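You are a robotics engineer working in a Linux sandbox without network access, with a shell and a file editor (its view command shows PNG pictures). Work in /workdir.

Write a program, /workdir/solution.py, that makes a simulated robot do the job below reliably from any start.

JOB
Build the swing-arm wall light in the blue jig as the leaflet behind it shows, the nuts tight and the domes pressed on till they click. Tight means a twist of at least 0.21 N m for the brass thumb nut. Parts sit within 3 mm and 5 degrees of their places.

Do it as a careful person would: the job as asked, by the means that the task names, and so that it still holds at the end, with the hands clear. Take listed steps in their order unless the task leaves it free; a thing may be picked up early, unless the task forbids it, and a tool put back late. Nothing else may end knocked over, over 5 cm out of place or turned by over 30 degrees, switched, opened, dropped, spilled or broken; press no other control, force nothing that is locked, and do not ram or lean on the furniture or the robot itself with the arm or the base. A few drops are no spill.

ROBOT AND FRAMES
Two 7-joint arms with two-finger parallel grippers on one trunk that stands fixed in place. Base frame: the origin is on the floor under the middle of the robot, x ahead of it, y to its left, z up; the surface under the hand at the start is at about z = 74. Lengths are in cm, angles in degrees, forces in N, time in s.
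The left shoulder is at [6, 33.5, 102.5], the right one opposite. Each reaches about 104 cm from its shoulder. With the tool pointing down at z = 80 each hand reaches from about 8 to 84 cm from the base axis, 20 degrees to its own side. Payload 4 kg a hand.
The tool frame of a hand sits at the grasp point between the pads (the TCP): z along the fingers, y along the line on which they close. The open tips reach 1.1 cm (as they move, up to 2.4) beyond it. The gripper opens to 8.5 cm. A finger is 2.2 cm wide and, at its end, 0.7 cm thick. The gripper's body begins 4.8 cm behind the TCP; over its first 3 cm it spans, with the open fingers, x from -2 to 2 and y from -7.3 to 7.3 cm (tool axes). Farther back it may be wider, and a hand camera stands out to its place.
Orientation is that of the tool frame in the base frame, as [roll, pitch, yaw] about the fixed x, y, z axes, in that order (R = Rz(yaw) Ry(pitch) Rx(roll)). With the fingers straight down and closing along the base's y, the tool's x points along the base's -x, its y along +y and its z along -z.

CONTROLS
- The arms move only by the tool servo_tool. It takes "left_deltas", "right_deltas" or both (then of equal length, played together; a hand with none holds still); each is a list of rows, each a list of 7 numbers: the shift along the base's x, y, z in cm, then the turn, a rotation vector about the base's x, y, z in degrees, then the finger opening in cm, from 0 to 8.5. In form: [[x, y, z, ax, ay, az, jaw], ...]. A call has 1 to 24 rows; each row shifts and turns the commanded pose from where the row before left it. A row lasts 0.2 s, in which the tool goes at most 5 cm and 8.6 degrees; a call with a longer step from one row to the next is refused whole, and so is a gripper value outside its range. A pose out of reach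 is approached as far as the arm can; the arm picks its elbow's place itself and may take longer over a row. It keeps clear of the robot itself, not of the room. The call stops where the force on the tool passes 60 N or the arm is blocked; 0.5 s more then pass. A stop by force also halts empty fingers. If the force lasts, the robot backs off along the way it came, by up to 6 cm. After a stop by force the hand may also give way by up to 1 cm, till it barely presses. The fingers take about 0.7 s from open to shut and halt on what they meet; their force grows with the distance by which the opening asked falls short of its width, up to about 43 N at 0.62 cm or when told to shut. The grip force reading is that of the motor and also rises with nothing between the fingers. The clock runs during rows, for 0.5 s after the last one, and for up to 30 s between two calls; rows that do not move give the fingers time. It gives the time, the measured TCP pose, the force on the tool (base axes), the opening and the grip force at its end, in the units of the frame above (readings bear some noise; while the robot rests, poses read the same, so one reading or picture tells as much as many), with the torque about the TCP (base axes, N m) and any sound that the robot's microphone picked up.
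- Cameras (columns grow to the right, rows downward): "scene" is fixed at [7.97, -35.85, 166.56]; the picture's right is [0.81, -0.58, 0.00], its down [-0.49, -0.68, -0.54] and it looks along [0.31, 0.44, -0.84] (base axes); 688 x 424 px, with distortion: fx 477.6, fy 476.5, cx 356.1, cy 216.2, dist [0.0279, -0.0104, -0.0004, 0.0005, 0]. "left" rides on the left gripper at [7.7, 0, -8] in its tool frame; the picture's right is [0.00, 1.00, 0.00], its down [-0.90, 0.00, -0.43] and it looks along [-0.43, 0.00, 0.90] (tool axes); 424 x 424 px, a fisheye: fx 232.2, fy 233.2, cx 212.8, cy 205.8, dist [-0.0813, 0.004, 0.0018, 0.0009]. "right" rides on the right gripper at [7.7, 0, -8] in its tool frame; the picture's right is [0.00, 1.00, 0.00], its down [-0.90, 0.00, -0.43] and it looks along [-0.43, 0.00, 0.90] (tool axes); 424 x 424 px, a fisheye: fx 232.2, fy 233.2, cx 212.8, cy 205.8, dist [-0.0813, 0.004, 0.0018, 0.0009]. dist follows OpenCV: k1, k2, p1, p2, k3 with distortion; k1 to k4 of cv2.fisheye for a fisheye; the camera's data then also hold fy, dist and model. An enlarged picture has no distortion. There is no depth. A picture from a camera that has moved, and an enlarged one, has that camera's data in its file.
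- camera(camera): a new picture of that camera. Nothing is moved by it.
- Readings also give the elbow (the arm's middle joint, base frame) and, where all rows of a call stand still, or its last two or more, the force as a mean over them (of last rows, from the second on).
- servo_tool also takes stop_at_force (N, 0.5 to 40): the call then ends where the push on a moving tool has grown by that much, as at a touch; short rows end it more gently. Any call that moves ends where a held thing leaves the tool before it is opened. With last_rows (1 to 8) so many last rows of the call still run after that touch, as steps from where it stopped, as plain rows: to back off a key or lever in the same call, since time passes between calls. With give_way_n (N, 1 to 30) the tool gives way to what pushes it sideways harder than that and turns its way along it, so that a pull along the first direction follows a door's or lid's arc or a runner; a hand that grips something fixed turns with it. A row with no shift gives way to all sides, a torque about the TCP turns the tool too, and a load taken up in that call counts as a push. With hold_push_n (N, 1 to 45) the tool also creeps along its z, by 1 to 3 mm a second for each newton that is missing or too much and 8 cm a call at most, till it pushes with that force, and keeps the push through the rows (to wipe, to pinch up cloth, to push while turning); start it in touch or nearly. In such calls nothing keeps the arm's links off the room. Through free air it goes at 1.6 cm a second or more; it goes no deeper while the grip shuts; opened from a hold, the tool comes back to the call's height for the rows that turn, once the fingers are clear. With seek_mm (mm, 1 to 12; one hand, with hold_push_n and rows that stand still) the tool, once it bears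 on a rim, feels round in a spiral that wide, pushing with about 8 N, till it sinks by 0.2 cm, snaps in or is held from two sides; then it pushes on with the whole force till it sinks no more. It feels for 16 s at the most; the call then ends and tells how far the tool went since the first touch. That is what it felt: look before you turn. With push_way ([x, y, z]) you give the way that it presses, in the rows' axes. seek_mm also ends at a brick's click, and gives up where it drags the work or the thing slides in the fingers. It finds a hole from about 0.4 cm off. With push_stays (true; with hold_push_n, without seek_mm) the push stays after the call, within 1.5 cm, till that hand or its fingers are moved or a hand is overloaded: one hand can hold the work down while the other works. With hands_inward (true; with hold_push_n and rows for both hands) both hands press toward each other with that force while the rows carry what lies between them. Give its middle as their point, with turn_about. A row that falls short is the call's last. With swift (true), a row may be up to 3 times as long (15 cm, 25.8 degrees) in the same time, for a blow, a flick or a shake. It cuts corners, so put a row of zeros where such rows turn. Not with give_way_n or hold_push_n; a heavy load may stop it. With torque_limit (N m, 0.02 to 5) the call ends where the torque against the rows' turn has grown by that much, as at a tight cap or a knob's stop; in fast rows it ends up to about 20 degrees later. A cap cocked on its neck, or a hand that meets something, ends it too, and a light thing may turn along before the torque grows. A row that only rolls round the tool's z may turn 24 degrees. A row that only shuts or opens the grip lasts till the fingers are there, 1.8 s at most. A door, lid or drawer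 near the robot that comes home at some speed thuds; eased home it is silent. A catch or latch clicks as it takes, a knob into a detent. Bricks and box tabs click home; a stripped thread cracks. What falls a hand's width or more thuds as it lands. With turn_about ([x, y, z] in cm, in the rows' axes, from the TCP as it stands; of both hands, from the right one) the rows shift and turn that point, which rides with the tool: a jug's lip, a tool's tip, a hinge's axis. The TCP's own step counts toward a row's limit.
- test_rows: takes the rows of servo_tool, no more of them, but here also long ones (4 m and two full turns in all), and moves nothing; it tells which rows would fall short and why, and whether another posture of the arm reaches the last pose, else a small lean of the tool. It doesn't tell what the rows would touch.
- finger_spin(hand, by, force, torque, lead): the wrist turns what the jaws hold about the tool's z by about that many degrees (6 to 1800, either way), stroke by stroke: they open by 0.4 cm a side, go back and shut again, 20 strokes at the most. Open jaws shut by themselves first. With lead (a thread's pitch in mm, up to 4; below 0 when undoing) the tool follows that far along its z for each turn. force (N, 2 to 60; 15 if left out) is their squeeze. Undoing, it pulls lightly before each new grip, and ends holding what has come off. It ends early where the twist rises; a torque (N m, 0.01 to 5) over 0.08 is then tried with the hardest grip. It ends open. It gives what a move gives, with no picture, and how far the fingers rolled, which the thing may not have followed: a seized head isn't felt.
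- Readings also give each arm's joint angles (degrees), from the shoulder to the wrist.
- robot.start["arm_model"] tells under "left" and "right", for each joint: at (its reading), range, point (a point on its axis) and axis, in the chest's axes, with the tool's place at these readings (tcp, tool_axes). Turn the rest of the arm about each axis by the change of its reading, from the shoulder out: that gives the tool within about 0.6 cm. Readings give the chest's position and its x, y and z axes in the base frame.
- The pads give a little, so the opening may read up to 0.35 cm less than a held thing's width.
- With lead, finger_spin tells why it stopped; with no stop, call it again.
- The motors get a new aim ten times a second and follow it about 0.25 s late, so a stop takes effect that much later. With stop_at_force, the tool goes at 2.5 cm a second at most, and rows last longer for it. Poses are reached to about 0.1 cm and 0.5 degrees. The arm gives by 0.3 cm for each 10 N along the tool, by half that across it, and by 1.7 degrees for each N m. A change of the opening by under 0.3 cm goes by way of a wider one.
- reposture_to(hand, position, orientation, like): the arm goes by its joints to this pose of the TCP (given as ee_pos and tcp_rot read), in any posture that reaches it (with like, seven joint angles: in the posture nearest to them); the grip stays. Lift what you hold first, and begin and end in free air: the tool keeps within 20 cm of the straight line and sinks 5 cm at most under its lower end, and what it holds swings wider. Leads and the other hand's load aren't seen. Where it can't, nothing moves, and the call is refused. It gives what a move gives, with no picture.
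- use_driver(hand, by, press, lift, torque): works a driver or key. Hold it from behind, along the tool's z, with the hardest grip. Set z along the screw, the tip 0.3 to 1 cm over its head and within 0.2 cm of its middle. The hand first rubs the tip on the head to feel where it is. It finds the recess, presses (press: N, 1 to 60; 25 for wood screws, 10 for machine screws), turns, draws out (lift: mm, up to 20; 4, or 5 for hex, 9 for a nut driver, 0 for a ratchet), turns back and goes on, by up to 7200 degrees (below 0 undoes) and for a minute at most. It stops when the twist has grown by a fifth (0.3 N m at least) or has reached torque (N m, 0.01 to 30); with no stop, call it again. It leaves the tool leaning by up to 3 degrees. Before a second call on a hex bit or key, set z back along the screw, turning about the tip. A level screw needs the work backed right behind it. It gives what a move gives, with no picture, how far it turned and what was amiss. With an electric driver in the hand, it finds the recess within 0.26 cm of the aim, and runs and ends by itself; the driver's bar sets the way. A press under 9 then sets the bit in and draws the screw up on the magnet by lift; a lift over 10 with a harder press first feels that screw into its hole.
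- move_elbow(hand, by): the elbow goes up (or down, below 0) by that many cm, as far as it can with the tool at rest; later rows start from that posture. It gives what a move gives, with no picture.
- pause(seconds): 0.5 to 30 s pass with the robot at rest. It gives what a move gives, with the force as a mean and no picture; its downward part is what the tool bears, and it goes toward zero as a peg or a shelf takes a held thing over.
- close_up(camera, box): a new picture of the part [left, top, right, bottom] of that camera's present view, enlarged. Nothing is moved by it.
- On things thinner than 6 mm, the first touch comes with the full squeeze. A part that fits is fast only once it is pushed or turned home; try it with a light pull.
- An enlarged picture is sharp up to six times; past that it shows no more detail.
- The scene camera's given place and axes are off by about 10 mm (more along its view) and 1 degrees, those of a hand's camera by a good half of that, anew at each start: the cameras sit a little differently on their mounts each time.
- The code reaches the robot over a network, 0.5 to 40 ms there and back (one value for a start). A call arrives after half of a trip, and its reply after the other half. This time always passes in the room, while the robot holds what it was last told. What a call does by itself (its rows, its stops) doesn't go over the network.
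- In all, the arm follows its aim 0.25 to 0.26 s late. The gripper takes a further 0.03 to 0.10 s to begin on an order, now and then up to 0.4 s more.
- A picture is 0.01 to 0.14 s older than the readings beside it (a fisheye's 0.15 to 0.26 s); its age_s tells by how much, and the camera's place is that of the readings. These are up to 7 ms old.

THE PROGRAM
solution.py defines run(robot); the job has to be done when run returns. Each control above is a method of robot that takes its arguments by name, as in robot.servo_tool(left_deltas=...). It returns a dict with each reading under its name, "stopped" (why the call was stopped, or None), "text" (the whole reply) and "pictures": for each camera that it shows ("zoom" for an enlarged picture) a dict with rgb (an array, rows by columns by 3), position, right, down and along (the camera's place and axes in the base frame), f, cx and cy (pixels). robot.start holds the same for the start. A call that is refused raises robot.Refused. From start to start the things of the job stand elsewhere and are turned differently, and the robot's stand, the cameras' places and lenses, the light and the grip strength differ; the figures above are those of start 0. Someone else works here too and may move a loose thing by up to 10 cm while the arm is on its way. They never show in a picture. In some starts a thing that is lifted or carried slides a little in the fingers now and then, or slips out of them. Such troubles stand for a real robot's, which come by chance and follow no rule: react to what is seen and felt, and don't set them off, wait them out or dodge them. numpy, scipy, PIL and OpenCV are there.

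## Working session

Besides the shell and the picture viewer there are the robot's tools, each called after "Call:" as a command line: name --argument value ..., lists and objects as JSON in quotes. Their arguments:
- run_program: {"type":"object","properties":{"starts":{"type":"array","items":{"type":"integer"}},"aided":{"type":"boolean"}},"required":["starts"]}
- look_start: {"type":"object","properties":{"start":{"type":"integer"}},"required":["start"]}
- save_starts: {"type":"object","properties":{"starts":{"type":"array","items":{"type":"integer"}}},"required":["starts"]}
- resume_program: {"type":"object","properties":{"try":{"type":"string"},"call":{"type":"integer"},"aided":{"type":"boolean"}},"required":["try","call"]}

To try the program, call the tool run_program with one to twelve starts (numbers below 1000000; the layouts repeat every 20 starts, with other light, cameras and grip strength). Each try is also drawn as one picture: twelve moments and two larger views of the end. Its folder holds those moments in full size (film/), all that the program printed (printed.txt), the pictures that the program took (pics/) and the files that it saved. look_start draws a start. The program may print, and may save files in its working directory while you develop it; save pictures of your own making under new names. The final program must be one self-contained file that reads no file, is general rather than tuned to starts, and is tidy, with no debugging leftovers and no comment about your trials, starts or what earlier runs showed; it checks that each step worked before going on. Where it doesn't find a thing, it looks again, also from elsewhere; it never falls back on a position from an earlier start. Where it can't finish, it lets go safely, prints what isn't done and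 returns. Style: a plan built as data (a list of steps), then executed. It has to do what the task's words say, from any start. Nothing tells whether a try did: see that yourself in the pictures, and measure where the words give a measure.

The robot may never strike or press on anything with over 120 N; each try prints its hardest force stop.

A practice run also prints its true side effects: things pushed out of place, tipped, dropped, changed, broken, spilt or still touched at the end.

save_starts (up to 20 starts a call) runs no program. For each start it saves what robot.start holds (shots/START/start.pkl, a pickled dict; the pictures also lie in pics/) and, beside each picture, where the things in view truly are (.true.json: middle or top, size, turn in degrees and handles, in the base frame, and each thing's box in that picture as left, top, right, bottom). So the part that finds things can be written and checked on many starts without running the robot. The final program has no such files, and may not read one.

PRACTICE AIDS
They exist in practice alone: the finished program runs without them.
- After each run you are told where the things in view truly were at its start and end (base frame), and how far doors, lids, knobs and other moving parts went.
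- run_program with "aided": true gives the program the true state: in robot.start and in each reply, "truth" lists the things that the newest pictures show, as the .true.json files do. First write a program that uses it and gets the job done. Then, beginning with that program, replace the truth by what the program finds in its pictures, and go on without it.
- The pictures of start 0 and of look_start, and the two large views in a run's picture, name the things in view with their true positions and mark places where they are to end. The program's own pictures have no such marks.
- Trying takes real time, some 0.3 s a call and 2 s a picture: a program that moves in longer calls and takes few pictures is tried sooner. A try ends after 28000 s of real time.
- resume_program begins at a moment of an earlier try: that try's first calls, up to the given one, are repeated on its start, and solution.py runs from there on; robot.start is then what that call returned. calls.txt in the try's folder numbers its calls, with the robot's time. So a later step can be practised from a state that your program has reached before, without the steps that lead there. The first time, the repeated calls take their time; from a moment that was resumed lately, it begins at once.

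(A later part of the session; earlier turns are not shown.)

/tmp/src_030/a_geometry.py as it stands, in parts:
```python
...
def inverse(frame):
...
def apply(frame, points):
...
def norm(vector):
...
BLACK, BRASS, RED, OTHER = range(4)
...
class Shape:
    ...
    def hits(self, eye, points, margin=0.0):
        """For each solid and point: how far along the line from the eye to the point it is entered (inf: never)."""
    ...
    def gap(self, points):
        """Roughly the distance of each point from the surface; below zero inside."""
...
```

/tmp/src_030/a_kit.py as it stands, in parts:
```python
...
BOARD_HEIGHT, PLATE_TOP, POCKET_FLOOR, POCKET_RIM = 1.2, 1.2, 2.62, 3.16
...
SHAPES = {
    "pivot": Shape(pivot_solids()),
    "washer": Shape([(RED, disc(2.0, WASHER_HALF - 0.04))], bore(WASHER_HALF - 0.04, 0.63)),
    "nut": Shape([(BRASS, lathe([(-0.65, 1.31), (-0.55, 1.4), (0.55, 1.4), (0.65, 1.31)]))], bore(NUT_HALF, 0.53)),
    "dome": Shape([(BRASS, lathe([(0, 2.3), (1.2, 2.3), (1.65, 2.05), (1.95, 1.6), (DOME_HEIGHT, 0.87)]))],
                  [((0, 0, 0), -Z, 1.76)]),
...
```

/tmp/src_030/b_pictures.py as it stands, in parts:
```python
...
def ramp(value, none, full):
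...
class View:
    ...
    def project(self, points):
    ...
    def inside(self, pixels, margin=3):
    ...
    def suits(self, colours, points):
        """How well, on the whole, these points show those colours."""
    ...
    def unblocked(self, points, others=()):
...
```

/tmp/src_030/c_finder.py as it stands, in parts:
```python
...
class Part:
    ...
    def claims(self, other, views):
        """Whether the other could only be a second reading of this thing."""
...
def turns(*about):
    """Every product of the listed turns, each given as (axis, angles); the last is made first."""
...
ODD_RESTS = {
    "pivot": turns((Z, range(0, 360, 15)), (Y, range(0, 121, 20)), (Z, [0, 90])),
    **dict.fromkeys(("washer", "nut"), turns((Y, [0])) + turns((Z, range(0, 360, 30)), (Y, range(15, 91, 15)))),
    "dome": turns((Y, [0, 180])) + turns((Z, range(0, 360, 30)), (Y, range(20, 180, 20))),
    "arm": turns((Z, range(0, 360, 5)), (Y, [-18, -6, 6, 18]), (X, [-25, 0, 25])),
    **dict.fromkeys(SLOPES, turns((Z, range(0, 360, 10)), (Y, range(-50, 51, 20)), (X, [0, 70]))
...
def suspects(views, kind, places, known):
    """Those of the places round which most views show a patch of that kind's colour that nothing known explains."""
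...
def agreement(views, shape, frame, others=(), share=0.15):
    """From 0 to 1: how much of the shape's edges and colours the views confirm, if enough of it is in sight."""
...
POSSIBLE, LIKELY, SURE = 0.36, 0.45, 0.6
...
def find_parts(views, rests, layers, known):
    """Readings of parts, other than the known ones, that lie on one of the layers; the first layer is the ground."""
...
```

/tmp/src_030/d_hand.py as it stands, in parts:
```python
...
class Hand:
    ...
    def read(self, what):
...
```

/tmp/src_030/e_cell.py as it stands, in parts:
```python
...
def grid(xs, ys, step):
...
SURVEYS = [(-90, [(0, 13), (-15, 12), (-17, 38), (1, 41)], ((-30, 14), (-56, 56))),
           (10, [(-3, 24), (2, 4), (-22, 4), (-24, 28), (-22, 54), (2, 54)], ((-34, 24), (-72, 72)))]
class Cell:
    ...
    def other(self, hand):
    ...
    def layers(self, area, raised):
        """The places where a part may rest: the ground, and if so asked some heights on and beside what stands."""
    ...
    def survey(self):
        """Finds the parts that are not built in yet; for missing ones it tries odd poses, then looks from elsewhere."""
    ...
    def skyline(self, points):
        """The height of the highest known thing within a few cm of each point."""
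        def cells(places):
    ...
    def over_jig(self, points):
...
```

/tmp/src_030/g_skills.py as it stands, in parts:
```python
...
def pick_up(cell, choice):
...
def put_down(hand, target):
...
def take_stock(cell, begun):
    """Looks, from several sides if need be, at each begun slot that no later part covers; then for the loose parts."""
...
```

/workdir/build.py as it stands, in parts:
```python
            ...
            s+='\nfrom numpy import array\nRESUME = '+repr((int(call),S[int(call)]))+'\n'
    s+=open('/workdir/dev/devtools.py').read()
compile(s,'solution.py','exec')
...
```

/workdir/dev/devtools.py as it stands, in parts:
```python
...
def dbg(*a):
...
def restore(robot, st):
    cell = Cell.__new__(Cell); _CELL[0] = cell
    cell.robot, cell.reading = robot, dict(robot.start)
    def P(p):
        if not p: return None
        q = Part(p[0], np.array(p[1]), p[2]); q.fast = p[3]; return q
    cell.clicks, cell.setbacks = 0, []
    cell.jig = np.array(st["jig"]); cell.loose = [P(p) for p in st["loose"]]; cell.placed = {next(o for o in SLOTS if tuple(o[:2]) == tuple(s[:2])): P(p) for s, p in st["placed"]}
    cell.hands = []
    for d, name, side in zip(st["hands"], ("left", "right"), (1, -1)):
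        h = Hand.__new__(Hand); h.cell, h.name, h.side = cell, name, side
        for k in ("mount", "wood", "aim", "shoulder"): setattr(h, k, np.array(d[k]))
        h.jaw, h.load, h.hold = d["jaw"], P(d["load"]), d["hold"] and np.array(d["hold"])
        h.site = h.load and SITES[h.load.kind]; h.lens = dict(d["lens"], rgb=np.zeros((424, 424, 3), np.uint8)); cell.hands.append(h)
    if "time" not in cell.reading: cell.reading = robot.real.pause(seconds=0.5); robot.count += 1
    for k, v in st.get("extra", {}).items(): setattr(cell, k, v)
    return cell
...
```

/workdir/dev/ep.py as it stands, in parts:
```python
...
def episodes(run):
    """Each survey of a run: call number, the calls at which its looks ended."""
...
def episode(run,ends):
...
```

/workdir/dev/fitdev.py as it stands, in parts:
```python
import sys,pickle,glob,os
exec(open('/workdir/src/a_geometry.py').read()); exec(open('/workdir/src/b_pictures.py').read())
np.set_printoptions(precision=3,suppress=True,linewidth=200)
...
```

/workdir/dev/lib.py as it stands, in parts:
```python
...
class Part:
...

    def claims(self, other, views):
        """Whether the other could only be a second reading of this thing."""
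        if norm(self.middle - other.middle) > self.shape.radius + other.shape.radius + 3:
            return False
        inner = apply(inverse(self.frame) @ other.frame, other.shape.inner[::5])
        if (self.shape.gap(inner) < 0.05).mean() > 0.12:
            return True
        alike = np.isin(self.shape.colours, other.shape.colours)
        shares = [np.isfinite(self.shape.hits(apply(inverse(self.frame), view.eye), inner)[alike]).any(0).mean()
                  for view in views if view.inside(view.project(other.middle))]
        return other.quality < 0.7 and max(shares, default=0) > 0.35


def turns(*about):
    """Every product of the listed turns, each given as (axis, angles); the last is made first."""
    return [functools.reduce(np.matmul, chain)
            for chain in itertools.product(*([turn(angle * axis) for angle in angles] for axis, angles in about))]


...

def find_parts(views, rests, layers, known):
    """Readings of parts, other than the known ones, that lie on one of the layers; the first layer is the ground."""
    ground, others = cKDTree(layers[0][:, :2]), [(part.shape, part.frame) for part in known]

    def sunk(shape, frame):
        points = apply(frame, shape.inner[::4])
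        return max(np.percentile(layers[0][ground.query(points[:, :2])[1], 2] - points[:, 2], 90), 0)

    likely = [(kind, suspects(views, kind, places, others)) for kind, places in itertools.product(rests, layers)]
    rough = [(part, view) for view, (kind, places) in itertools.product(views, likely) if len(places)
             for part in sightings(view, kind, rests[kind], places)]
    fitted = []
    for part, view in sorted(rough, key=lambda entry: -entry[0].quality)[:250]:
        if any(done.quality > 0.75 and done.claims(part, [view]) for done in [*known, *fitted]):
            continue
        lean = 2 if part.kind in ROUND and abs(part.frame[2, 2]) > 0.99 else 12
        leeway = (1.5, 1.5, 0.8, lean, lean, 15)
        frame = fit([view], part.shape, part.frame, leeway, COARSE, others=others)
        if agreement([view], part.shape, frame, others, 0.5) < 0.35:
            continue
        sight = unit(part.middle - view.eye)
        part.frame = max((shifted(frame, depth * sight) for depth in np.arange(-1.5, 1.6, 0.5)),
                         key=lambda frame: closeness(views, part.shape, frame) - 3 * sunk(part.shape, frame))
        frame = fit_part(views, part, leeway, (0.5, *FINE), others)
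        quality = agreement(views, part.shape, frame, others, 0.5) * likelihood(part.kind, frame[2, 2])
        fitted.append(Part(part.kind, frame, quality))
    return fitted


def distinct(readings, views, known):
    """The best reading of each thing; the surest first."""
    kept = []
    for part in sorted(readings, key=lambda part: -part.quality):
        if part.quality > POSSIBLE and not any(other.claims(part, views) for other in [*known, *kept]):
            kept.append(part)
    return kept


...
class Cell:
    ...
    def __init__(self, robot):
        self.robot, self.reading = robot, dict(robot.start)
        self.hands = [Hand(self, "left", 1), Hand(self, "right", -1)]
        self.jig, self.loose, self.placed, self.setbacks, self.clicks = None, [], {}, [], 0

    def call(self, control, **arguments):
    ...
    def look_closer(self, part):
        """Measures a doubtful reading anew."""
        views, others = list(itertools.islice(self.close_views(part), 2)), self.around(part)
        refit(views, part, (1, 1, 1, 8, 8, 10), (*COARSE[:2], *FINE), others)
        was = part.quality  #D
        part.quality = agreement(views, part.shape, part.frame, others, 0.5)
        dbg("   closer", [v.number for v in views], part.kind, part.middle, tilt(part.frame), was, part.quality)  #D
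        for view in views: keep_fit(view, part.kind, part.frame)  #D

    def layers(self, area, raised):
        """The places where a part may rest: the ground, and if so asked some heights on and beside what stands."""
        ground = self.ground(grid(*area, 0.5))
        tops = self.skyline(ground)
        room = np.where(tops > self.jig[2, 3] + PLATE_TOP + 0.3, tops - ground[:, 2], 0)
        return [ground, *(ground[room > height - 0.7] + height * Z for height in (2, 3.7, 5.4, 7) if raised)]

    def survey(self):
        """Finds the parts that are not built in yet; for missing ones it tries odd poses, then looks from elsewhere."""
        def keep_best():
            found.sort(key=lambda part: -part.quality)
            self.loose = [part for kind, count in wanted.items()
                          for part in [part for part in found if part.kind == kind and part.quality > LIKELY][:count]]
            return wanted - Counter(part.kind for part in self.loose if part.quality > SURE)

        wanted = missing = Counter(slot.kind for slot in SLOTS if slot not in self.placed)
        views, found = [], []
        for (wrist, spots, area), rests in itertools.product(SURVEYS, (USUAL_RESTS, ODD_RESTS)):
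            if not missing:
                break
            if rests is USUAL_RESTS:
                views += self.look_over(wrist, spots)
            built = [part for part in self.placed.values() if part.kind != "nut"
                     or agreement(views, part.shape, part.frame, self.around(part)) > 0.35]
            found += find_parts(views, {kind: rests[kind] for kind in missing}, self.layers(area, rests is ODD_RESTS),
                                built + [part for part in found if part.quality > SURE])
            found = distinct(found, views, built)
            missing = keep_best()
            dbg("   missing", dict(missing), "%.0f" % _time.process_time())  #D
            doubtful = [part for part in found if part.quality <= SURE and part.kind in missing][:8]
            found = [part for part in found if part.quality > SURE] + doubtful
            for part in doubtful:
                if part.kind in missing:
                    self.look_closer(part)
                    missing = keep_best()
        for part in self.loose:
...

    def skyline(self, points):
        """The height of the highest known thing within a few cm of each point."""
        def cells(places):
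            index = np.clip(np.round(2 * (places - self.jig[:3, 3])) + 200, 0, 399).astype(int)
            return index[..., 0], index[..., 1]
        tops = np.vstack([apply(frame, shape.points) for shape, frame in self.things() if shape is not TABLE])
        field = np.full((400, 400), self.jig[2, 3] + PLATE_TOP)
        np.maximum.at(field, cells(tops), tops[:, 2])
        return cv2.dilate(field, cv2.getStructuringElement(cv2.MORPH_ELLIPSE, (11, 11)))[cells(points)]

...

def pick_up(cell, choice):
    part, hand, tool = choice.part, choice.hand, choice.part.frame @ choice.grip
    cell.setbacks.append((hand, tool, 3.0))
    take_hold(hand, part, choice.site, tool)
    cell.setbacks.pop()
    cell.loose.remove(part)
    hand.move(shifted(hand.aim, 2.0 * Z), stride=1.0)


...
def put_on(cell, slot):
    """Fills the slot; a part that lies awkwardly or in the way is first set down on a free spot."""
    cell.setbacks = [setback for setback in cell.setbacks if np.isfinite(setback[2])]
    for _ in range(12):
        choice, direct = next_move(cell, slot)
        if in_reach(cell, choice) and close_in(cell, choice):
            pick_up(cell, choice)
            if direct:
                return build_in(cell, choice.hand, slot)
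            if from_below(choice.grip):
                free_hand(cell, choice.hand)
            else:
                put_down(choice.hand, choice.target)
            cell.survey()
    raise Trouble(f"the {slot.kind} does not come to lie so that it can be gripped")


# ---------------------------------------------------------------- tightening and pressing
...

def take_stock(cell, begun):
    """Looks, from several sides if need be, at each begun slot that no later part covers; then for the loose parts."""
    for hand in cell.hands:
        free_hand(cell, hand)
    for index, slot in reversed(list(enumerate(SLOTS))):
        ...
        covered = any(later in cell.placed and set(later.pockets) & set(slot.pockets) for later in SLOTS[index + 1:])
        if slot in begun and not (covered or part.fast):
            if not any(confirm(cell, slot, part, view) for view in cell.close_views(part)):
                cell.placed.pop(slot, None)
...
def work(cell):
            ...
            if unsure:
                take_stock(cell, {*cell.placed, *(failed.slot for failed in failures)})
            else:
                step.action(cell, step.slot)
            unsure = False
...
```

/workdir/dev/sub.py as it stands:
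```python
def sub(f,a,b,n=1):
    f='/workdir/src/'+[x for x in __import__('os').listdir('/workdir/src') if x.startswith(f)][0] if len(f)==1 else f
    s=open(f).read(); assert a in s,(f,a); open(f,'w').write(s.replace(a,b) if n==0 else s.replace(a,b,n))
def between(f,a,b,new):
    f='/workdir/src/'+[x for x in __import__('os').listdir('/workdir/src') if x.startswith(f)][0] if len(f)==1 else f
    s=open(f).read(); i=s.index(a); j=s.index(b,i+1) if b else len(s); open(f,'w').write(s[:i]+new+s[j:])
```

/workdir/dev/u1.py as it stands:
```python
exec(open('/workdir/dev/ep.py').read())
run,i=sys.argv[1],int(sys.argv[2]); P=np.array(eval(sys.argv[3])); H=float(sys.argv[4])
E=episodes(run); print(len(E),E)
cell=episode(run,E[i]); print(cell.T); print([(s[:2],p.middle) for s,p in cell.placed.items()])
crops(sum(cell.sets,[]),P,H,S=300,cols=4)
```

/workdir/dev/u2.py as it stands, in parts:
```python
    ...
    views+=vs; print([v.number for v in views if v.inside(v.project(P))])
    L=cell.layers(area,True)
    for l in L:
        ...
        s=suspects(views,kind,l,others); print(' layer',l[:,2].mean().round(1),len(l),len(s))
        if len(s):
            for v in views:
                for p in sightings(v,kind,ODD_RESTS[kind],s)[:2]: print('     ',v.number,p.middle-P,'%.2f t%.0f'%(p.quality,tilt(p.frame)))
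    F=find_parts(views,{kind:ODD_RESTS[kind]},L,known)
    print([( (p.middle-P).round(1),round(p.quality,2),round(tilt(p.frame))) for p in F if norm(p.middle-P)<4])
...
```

```bash
cd /workdir && export OMP_NUM_THREADS=1 && python3 - <<'E'
exec(open('/workdir/dev/sub.py').read())
between('c','    def claims(self, other, views):','def turns(','''    def claims(self, other, views, known):
        """Whether the other could only be a second reading of this thing, of which the known parts may hide some."""
        if norm(self.middle - other.middle) > self.shape.radius + other.shape.radius + 3:
            return False
        inner, back = apply(other.frame, other.shape.inner[::5]), inverse(self.frame)
        if (self.gap(inner) < 0.05).mean() > 0.12:
            return True
        alike = np.isin(self.shape.colours, other.shape.colours)
        cover = [(part.shape, part.frame) for part in known if part is not self]

        def share_in_line(view):
            entry = self.shape.hits(apply(back, view.eye), apply(back, inner))[alike].min(0, initial=np.inf)
            met = np.isfinite(entry)
            return view.unblocked(view.eye + entry[met, None] * (inner[met] - view.eye), cover).sum() / len(inner)
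        return other.quality < 0.7 and any(share_in_line(view) > 0.35 for view in views
                                           if view.inside(view.project(other.middle)))


''')
sub('c','done.claims(part, [view]) for','done.claims(part, [view], known) for')
sub('c','other.claims(part, views) for','other.claims(part, views, known) for')
between('c','def find_parts(','    rough = [','''def find_parts(views, rests, layers, known, sunk):
    """Readings of parts other than the known ones. For each kind, rests and layers tell how and where it may lie."""
    others = [(part.shape, part.frame) for part in known]
    likely = [(kind, suspects(views, kind, places, others)) for kind in rests for places in layers[kind]]
''')
between('e','    def layers(self','    def survey(','''    def layers(self, area, kind, raised):
        """The places where such a part may rest: the ground, and if so asked some heights on and by what stands."""
        ground = self.ground(grid(*area, 0.5))
        tops = self.skyline(ground, max(0.8 * SHAPES[kind].radius, 2.5))
        room = np.where(tops > self.jig[2, 3] + PLATE_TOP + 0.3, tops - ground[:, 2], 0)
        return [ground, *(ground[room > height - 0.7] + height * Z for height in (2, 3.7, 5.4, 7) if raised)]

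    def sunk(self, shape, frame):
        """How deep the shape at that pose would be in the ground."""
        points = apply(frame, shape.inner[::4])
        ground = self.ground(apply(inverse(self.jig), points) * [1, 1, 0])
        return max(np.percentile(ground[:, 2] - points[:, 2], 90), 0)

''')
sub('e','''            found += find_parts(views, {kind: rests[kind] for kind in missing}, self.layers(area, rests is ODD_RESTS),
                                built + [part for part in found if part.quality > SURE])
''','''            found += find_parts(views, {kind: rests[kind] for kind in missing},
                                {kind: self.layers(area, kind, rests is ODD_RESTS) for kind in missing},
                                built + [part for part in found if part.quality > SURE], self.sunk)
''')
sub('e','''        part.quality = agreement(views, part.shape, part.frame, others, 0.5)
        dbg("   closer"''','''        part.quality = (agreement(views, part.shape, part.frame, others, 0.5)
                        * ramp(self.sunk(part.shape, part.frame), 0.8, 0.3))
        dbg("   closer"''')
sub('e','''    def skyline(self, points):
        """The height of the highest known thing within a few cm of each point."""''','''    def skyline(self, points, reach=2.5):
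        """The height of the highest known thing within reach (cm) of each point."""''')
sub('e','''        return cv2.dilate(field, cv2.getStructuringElement(cv2.MORPH_ELLIPSE, (11, 11)))[cells(points)]''',
'''        width = 2 * round(2 * reach) + 1
        return cv2.dilate(field, cv2.getStructuringElement(cv2.MORPH_ELLIPSE, (width, width)))[cells(points)]''')
sub('e','''        self.jig, self.loose, self.placed, self.setbacks, self.clicks = None, [], {}, [], 0
''','''        self.jig, self.loose, self.placed, self.begun = None, [], {}, set()
        self.setbacks, self.clicks = [], 0
''')
sub('g','''            pick_up(cell, choice)
            if direct:''','''            in_the_way = cell.over_jig(choice.part.corners)
            pick_up(cell, choice)
            if direct:''')
sub('g','''                put_down(choice.hand, choice.target)
            cell.survey()
''','''                put_down(choice.hand, choice.target)
            if in_the_way:
                return take_stock(cell)
            cell.survey()
''')
sub('g','def take_stock(cell, begun):','def take_stock(cell):')
sub('g','if slot in begun and','if slot in cell.begun and')
sub('h','''                take_stock(cell, {*cell.placed, *(failed.slot for failed in failures)})
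            else:
''','''                take_stock(cell)
            else:
                cell.begun.add(step.slot)
''')
s=open('dev/devtools.py').read()
s=s.replace('''    cell.hands = []
''','''    cell.hands = []; cell.begun = set(cell.placed)
''');open('dev/devtools.py','w').write(s)
s=open('dev/u2.py').read()
s=s.replace("cell.layers(area,True)","cell.layers(area,kind,True)").replace("L,known)","{kind:L},known,cell.sunk)").replace("        if len(s):","        if 0:");open('dev/u2.py','w').write(s)
E
grep -n "cKDTree" src/*.py; python3 build.py lib; (time python3 dev/r4.py 030_start55:8 030_start51 > /tmp/a.txt 2>&1 ) 2>&1 | grep real & (time python3 dev/r4.py 030_start58:8 030_start48 > /tmp/b.txt 2>&1) 2>&1 | grep real; wait; cut -c1-420 /tmp/a.txt /tmp/b.txt
```

```text
src/a_geometry.py:8:from scipy.spatial import ConvexHull, cKDTree
real	3m31.890s
Still running in the background as job /tmp/bash_jobs.1000/ce2aa9a89dbd (pid 23304).
```

```bash
cd /workdir && cut -c1-420 /tmp/a.txt /tmp/b.txt; free -m
```

```text
030_start55 8 passes 2 (was 4) 26s [closer dome [ 43. -24.  76.] 0.57 True] [closer nut [ 66. -48.  75.] 0.52 False] [closer nut [33. 21. 76.] 0.40 False] [closer nut [65. 39. 75.] 0.38 False] [closer nut [47. 29. 77.] 0.37 False] [closer nut [33. 36. 75.] 0.37 False] [closer nut [65. 35. 77.] 0.37 False] [closer nut [60. -7. 84.] 0.59 True]
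030_start51 0 passes 1 (was 1) 30s
030_start51 1 passes 1 (was 1) 19s [closer dome [ 38. -24.  76.] 0.58 True]
030_start51 2 passes 1 (was 1) 16s
030_start51 3 passes 1 (was 1) 15s
030_start51 4 passes 1 (was 1) 11s [closer dome [ 38. -24.  76.] 0.56 True]
030_start51 5 passes 1 (was 1) 10s
030_start51 6 passes 4 (was 4) 37s [closer dome [59. -3. 78.] 0.40 False]
030_start51 7 passes 4 (was 4) 31s UNSEEN dome [55.6 -5.2 84.4]
030_start51 8 passes 2 (was 2) 6s [closer dome [56. -5. 85.] 0.47 True]
030_start51 9 passes 2 (was 2) 6s [closer dome [56. -6. 84.] 0.58 True] dome off [-0.3  0.2 -0.4] q0.70 t0
030_start58 8 passes 4 (was 4) 121s [closer arm [61. -4. 84.] 0.51 True] [closer washer [85. 49. 75.] 0.55 False] [closer washer [81. 50. 75.] 0.49 False] [closer washer [85. 56. 76.] 0.48 False] [closer washer [85. 53. 76.] 0.43 False] arm off [ 0.1  0.1 -0.6] q0.70 t5 UNSEEN washer [64.5  4.4 80.5] UNSEEN washer [ 56.5 -12.7  80.6]
030_start48 0 passes 1 (was 1) 32s
030_start48 1 passes 1 (was 1) 21s
               total        used        free      shared  buff/cache   available
Mem:            3984        1043        2931          13         262        2941
Swap:              0           0           0
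```

```bash
cd /workdir && export OMP_NUM_THREADS=1 && python3 dev/u1.py 030_start51 7 "[55.6,-5.2,84.4]" 6 | cut -c1-400; time python3 dev/u2.py 030_start51 7 dome "[55.6,-5.2,84.4]" | cut -c1-600; cat /tmp/b.txt | cut -c1-300
```

```text
10 [[62], [242], [393], [448], [758], [808], [1008, 1008, 1054, 1054], [1091, 1091, 1129, 1129], [1164, 1164], [1223, 1223]]
[('dome', array([55.6, -5.2, 84.4]))]
[(('pivot', ('right',)), array([ 46.36, -22.69,  80.96])), (('pivot', ('left',)), array([46.46, 11.67, 80.96])), (('pivot', ('middle',)), array([54.42, -5.47, 80.96])), (('arm', ('left', 'middle')), array([50.7 ,  2.9 , 79.35])), (('lamp', ('right',)), array([ 51.26, -22.69,  79.26])), (('washer', ('right',)), array([ 46.49, -22.64,  80.45])), (('washer', ('left',)), array([46.57, 11.76, 80.45])),
[185, 189]
 layer 76.3 202 70
 layer 78.3 202 97
 layer 80.0 202 118
 layer 81.7 202 143
 layer 83.3 176 137
[(array([-0.3, -0.1, -0.2]), np.float64(0.54), 0), (array([-0.2, -0. ,  0.2]), np.float64(0.57), 1), (array([ 1.5, -0.7, -0.4]), np.float64(0.31), 113), (array([ 2.1, -0.1, -1.7]), np.float64(0.28), 109), (array([ 1.6,  0.6, -1.1]), np.float64(0.24), 117), (array([-1.9,  0.4,  0.5]), np.float64(0.3), 122), (array([ 0.6, -0.1,  2.3]), np.float64(0.31), 113)]
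[]
[185, 189, 194, 200]
 layer 76.3 202 71
 layer 78.3 202 96
 layer 80.0 202 107
 layer 81.7 202 112
 layer 83.3 176 104
[(array([-0.2, -0.1, -0.6]), np.float64(0.6), 1), (array([-0.2, -0.1, -0.5]), np.float64(0.58), 1), (array([-0.2, -0.1, -0.5]), np.float64(0.59), 1), (array([-0.2, -0.1, -0.2]), np.float64(0.62), 1), (array([ 1.5, -1.1, -0.5]), np.float64(0.18), 109), (array([ 2. , -0.2, -1.6]), np.float64(0.22), 112), (array([ 1.9,  0.3, -1.8]), np.float64(0.21), 117), (array([-0.7,  0.6, -0.2]), np.float64(0.26), 101), (array([0.4, 0. , 2.4]), np.float64(0.29), 107)]
[]
030_start58 8 passes 4 (was 4) 121s [closer arm [61. -4. 84.] 0.51 True] [closer washer [85. 49. 75.] 0.55 False] [closer washer [81. 50. 75.] 0.49 False] [closer washer [85. 56. 76.] 0.48 False] [closer washer [85. 53. 76.] 0.43 False] arm off [ 0.1  0.1 -0.6] q0.70 t5 UNSEEN washer [64.5  4.4 80.5
030_start48 0 passes 1 (was 1) 32s
030_start48 1 passes 1 (was 1) 21s
real	0m30.989s
user	0m30.182s
sys	0m0.494s
```

View /workdir/view/v.png

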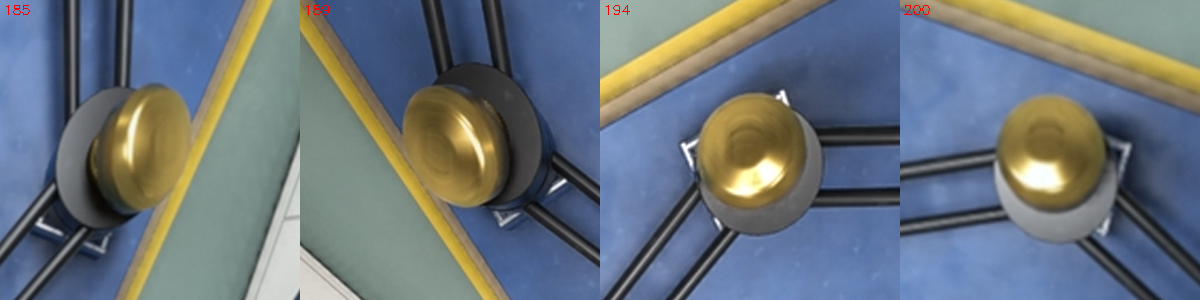

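```bash
cd /workdir; ps aux --sort=-%cpu | head -5 | cut -c1-160; cut -c1-500 /tmp/b.txt; grep -E "DROP|TROUBLE|survey|missing|truth" runs/030_start48/log.txt | cut -c1-150
```

```text
USER       PID %CPU %MEM    VSZ   RSS TTY      STAT START   TIME COMMAND
root         1  0.5  0.3  66560 13984 ?        S<Ll 12:21   3:06 /process_api --firecracker-init --addr 0.0.0.0:2024 --max-ws-buffer-size 32768 --block-local-co
root     23317  0.2  0.0      0     0 ?        I    21:50   0:01 [kdamond.0]
030_start58 8 passes 4 (was 4) 121s [closer arm [61. -4. 84.] 0.51 True] [closer washer [85. 49. 75.] 0.55 False] [closer washer [81. 50. 75.] 0.49 False] [closer washer [85. 56. 76.] 0.48 False] [closer washer [85. 53. 76.] 0.43 False] arm off [ 0.1  0.1 -0.6] q0.70 t5 UNSEEN washer [64.5  4.4 80.5] UNSEEN washer [ 56.5 -12.7  80.6]
030_start48 0 passes 1 (was 1) 32s
030_start48 1 passes 1 (was 1) 21s
[61 79s]    missing {} 35
[61 79s] survey pivot 0.88 [43.7 15.7 78.3] 0; pivot 0.86 [43.7  8.4 78.3] 0; pivot 0.83 [33.7 29.8 78.3] 0; arm 0.94 [50.3 31.  76. ] 0; arm 0.92 [ 5
[61 79s]    vs truth:
[75 126s] DROPS planned [('dome', ('left',)), ('washer', ('left',)), ('arm', ('left', 'middle')), ('lamp', ('right',))]
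[162 220s] DROPPED arm at [-0.93  6.54 12.71]
[162 220s] TROUBLE put on the arm (left and middle) the arm was dropped on purpose
[210 272s]    missing {} 63
[210 272s] survey arm 0.92 [ 50.3 -22.   76. ] 0; arm 0.86 [50.2 10.2 77.2] 0; lamp 0.78 [ 58.4 -38.3  76.4] 13; washer 0.88 [37.   8.4 76.5] 0; washe
[210 272s]    vs truth:
[262 358s] DROPPED lamp at [ -0.58 -17.55  13.84]
[262 358s] TROUBLE put on the lamp (right) the lamp was dropped on purpose
[316 427s]    missing {'pivot': 1, 'lamp': 1} 109
[332 481s]    missing {'pivot': 1} 199
[392 590s]    missing {'pivot': 1} 401
[414 655s]    missing {'pivot': 1} 813
[424 703s] survey lamp 0.87 [ 56.1 -12.7  82.1] 28; washer 0.87 [37.  15.7 76.5] 0; washer 0.86 [37.  23.  76.5] 0; washer 0.85 [37.   8.4 76.5] 0; br
[424 703s]    vs truth: dome off [8.  1.2 2.5] q0.61; UNSEEN pivot [ 51.5 -12.7  81. ] size [4.8, 3.8, 6.2]; UNSEEN dome [ 43.5 -14.   76.3] size [4.6
[467 763s]    missing {'pivot': 1} 860
[467 763s]    missing {'pivot': 1} 923
[517 853s]    missing {'pivot': 1} 1092
[519 891s]    missing {'pivot': 1} 1381
[527 934s] survey lamp 0.89 [43.1 32.8 76.9] 7; washer 0.88 [37.  15.7 76.5] 0; washer 0.87 [37.  23.  76.5] 0; washer 0.84 [37.   8.4 76.5] 0; bracke
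[527 934s]    vs truth: dome off [8.  1.2 2.4] q0.77; UNSEEN pivot [ 51.4 -12.7  81. ] size [4.8, 3.8, 6.2]; UNSEEN dome [ 43.5 -14.   76.3] size [4.6
[527 934s] TROUBLE put on the pivot (right) no pivot is seen that can be gripped and brought to its place
[572 1000s]    missing {} 1410
[572 1000s] survey lamp 0.90 [43.1 32.8 76.9] 7; washer 0.88 [37.  23.  76.5] 0; washer 0.86 [37.  15.7 76.5] 0; washer 0.86 [37.   8.4 76.5] 0; brack
[572 1000s]    vs truth:
[585 1031s] TROUBLE put on the lamp (right) the lamp has slipped out of the fingers
[634 1088s]    missing {'dome': 1} 1429
[642 1113s] survey lamp 0.89 [43.  32.5 76.9] 8; washer 0.88 [37.   8.4 76.5] 0; washer 0.87 [37.  23.  76.5] 0; washer 0.81 [37.1 15.7 76.5] 0; brack
[642 1113s]    vs truth:
[716 1210s] DROPPED washer at [-7.06 17.9  13.88]
[716 1210s] TROUBLE put on the washer (left) the washer was dropped on purpose
[763 1263s]    missing {} 1449
[763 1263s] survey washer 0.84 [37.  15.7 76.5] 0; washer 0.80 [42.9 20.7 75.3] 0; bracket 0.86 [57.5 44.7 76.2] 17; arm 0.91 [ 50.4 -22.   76. ] 0; n
[763 1263s]    vs truth:
[977 1645s] TROUBLE put on the nut (left) the nut cannot be made out in the fingers
[979 1648s] TROUBLE put on the nut (left) the nut has slipped out of the fingers
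[1017 1691s]    missing {} 1469
[1017 1691s] survey nut 0.90 [44.7 36.1 75.8] 0; nut 0.88 [37.1 -4.8 75.8] 0; dome 0.83 [43.6 -6.7 76.2] 0; dome 0.72 [43.6  0.6 76.2] 0; dome 0.69 [ 
[1017 1691s]    vs truth:
[1041 1727s] TROUBLE put on the nut (left) the nut slides over the thread, so it is upside down
[1119 1826s]    missing {} 1483
[1119 1826s] survey nut 0.89 [37.1 -4.9 75.8] 0; nut 0.85 [ 37.7 -19.6  75.8] 0; dome 0.83 [43.6 -6.7 76.2] 0; dome 0.73 [43.5  0.6 76.2] 0; dome 0.65
[1119 1826s]    vs truth:
[1327 2356s] DROPPED dome at [-12.98  -3.77   5.56]
[1327 2356s] TROUBLE put on the dome (left) the dome was dropped on purpose
[1365 2399s]    missing {} 1491
[1365 2399s] survey dome 0.80 [43.6 -6.7 76.2] 0; dome 0.74 [43.6  0.5 76.2] 0;
[1365 2399s]    vs truth:
```

```bash
cd /workdir; pkill -f r4.py; cut -c1-700 /tmp/b.txt; export OMP_NUM_THREADS=1; python3 - <<'E'
exec(open('/workdir/dev/sub.py').read())
between('c','        def share_in_line(view):','def turns(','''        def explains(view):
            entry = self.shape.hits(apply(back, view.eye), apply(back, inner))[alike].min(0, initial=np.inf)
            met = np.isfinite(entry)
            met[met] = view.unblocked(view.eye + entry[met, None] * (inner[met] - view.eye), cover)
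            rest = ~met & (colours != OTHER)
            return met.mean() > 0.35 and (rest.mean() < 0.5 or view.suits(colours[rest], inner[rest]) < 0.8)
        return other.quality < 0.7 and any(explains(view) for view in views if view.inside(view.project(other.middle)))


''')
sub('c','''        inner, back = apply(other.frame, other.shape.inner[::5]), inverse(self.frame)
''','''        inner, colours = apply(other.frame, other.shape.inner[::5]), other.shape.colour[::5]
''')
sub('c','''        alike = np.isin(self.shape.colours, other.shape.colours)
''','''        alike, back = np.isin(self.shape.colours, other.shape.colours), inverse(self.frame)
''')
sub('a_geometry.py'[0:0]+'/workdir/src/a_geometry.py','ConvexHull, cKDTree','ConvexHull')
E
python3 build.py lib; sed -n 1,25p src/c_finder.py >/dev/null
cat > dev/u3.py <<'E'
exec(open('/workdir/dev/ep.py').read())
run,i,kind=sys.argv[1],int(sys.argv[2]),sys.argv[3]; P=np.array(eval(sys.argv[4]))
E=episodes(run); cell=episode(run,E[i]); views=cell.sets[0]
known=list(cell.placed.values())
F=find_parts(views,{kind:ODD_RESTS[kind]},{kind:cell.layers(SURVEYS[0][2],kind,True)},known,cell.sunk)
for o in F:
  if norm(o.middle-P)<4 and o.quality>0.36:
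    print(o.middle-P,o.quality)
    inner,colours=apply(o.frame,o.shape.inner[::5]),o.shape.colour[::5]
    for s in known:
      if s.claims(o,views,known):
        alike,back=np.isin(s.shape.colours,o.shape.colours),inverse(s.frame); cover=[(p.shape,p.frame) for p in known if p is not s]
        print('  by',s.kind,(s.gap(inner)<0.05).mean())
        for view in views:
          if view.inside(view.project(o.middle)):
            entry=s.shape.hits(apply(back,view.eye),apply(back,inner))[alike].min(0,initial=np.inf); met=np.isfinite(entry)
            met[met]=view.unblocked(view.eye+entry[met,None]*(inner[met]-view.eye),cover); print('     ',met.mean(),view.suits(colours[~met],inner[~met]))
E
timeout 200 python3 dev/u3.py 030_start51 7 dome "[55.6,-5.2,84.4]"
```

```text
030_start58 8 passes 4 (was 4) 121s [closer arm [61. -4. 84.] 0.51 True] [closer washer [85. 49. 75.] 0.55 False] [closer washer [81. 50. 75.] 0.49 False] [closer washer [85. 56. 76.] 0.48 False] [closer washer [85. 53. 76.] 0.43 False] arm off [ 0.1  0.1 -0.6] q0.70 t5 UNSEEN washer [64.5  4.4 80.5] UNSEEN washer [ 56.5 -12.7  80.6]
030_start48 0 passes 1 (was 1) 32s
030_start48 1 passes 1 (was 1) 21s
030_start48 2 passes 4 (was 4) 764s [closer pivot [ 57. -13.  81.] 0.40 False] [closer pivot [63. 45. 75.] 0.39 False] [closer pivot [ 44. -13.  78.] 0.47 False] [closer pivot [63. 45. 76.] 0.40 False] [closer pivot [64. 49. 76.] 0.36 False] [closer pivot [76. -9. 79.] 0.44 False] [closer pivot [71.  1. 79.] 0.44 False] [closer pivot [ 44. -13.  78.] 0.39 False] [closer pivot [76. -4. 79.] 0.38 False] [closer pivot [63. 45. 75.] 0.37 False] [closer pivot [75.  9. 79.] 0.37 False] [closer pivot [65. 49. 74.] 0.36 False] [closer pivot [75. -8. 79.] 0.41 False] [closer pivot [72. -3. 78.] 0.39 False] [closer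 pivot [ 44. -13.  78.] 0.39 False] [closer pivot [49. -9. 89.] 0.37 False] [closer pivo
[-0.28 -0.07 -0.19] 0.5417901360010724
[-0.25 -0.04  0.21] 0.5709097522399887
```

```bash
cd /workdir && export OMP_NUM_THREADS=1; ls -d runs/030*; (timeout 540 python3 dev/r4.py 030_start51:6,7,8,9 030_start49 030_start50 030_start52 030_start53 > /tmp/a.txt 2>&1 &  timeout 540 python3 dev/r4.py 030_start54 030_start57 030_start59 030_start55:1,2,3,4,5 030_start47 > /tmp/b.txt 2>&1; wait); sed -E 's/\[closer [a-z]+ \[[^]]*\] 0\.[34][0-9] False\]/./g' /tmp/a.txt /tmp/b.txt | cut -c1-230
```

```text
runs/030_start47
runs/030_start48
runs/030_start49
runs/030_start50
runs/030_start51
runs/030_start52
runs/030_start53
runs/030_start54
runs/030_start55
runs/030_start57
runs/030_start58
runs/030_start59
030_start51 6 passes 2 (was 4) 7s [closer dome [55. -5. 84.] 0.57 True]
030_start51 7 passes 2 (was 4) 7s [closer dome [55. -5. 85.] 0.57 True]
030_start51 8 passes 2 (was 2) 6s [closer dome [55. -5. 84.] 0.54 True]
030_start51 9 passes 2 (was 2) 6s [closer dome [56. -6. 84.] 0.58 True] dome off [-0.3  0.2 -0.4] q0.70 t0
030_start49 0 passes 1 (was 1) 34s dome off [ 0. -0. -0.] q0.62 t0
030_start49 1 passes 1 (was 1) 27s
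030_start49 2 passes 1 (was 1) 21s
030_start49 3 passes 1 (was 1) 21s
030_start49 4 passes 2 (was 2) 111s . dome off [ 0. -0. -0.] q0.62 t0
030_start49 5 passes 1 (was 1) 12s
030_start49 6 passes 1 (was 1) 3s
030_start50 0 passes 1 (was 1) 33s
030_start50 1 passes 1 (was 1) 41s
030_start50 2 passes 1 (was 1) 21s
030_start50 3 passes 1 (was 1) 10s [closer nut [44. 38. 77.] 0.58 True]
030_start50 4 passes 1 (was 1) 10s
030_start50 5 passes 1 (was 1) 4s
030_start52 0 passes 1 (was 1) 28s
030_start52 1 passes 1 (was 1) 23s
030_start52 2 passes 1 (was 1) 15s
030_start52 3 passes 1 (was 1) 8s dome off [-0.   0.1  0.1] q0.62 t0
030_start52 4 passes 1 (was 1) 9s
030_start52 5 passes 1 (was 1) 2s
030_start53 0 passes 1 (was 1) 33s dome off [-0.  -0.2  0.1] q0.63 t0
030_start53 1 passes 1 (was 1) 23s dome off [-0.1 -0.2  0.1] q0.61 t0
030_start54 0 passes 1 (was 1) 34s
030_start54 1 passes 1 (was 1) 23s
030_start54 2 passes 1 (was 1) 16s
030_start54 3 passes 1 (was 1) 18s
030_start54 4 passes 1 (was 1) 18s
030_start54 5 passes 1 (was 1) 11s
030_start57 0 passes 1 (was 1) 35s
030_start57 1 passes 1 (was 1) 32s
030_start57 2 passes 1 (was 1) 17s
030_start57 3 passes 1 (was 1) 16s
030_start57 4 passes 1 (was 1) 6s
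030_start59 0 passes 1 (was 1) 39s dome off [ 0.  -0.1  0.1] q0.61 t0
030_start59 1 passes 1 (was 1) 30s
030_start59 2 passes 2 (was 2) 127s .
030_start59 3 passes 1 (was 1) 35s
030_start59 4 passes 1 (was 1) 24s
030_start59 5 passes 1 (was 1) 21s
030_start59 6 passes 1 (was 1) 3s
```

```bash
cd /workdir && pgrep -f r4.py; du -sh runs; df -h /workdir | tail -1; python3 build.py final && python3 dev/lint.py; python3 build.py dev/x_drop.py
```

```text
5.4G	runs
/dev/vda        252G  6.8G   75G   9% /
undefined []
unused []
long []
```

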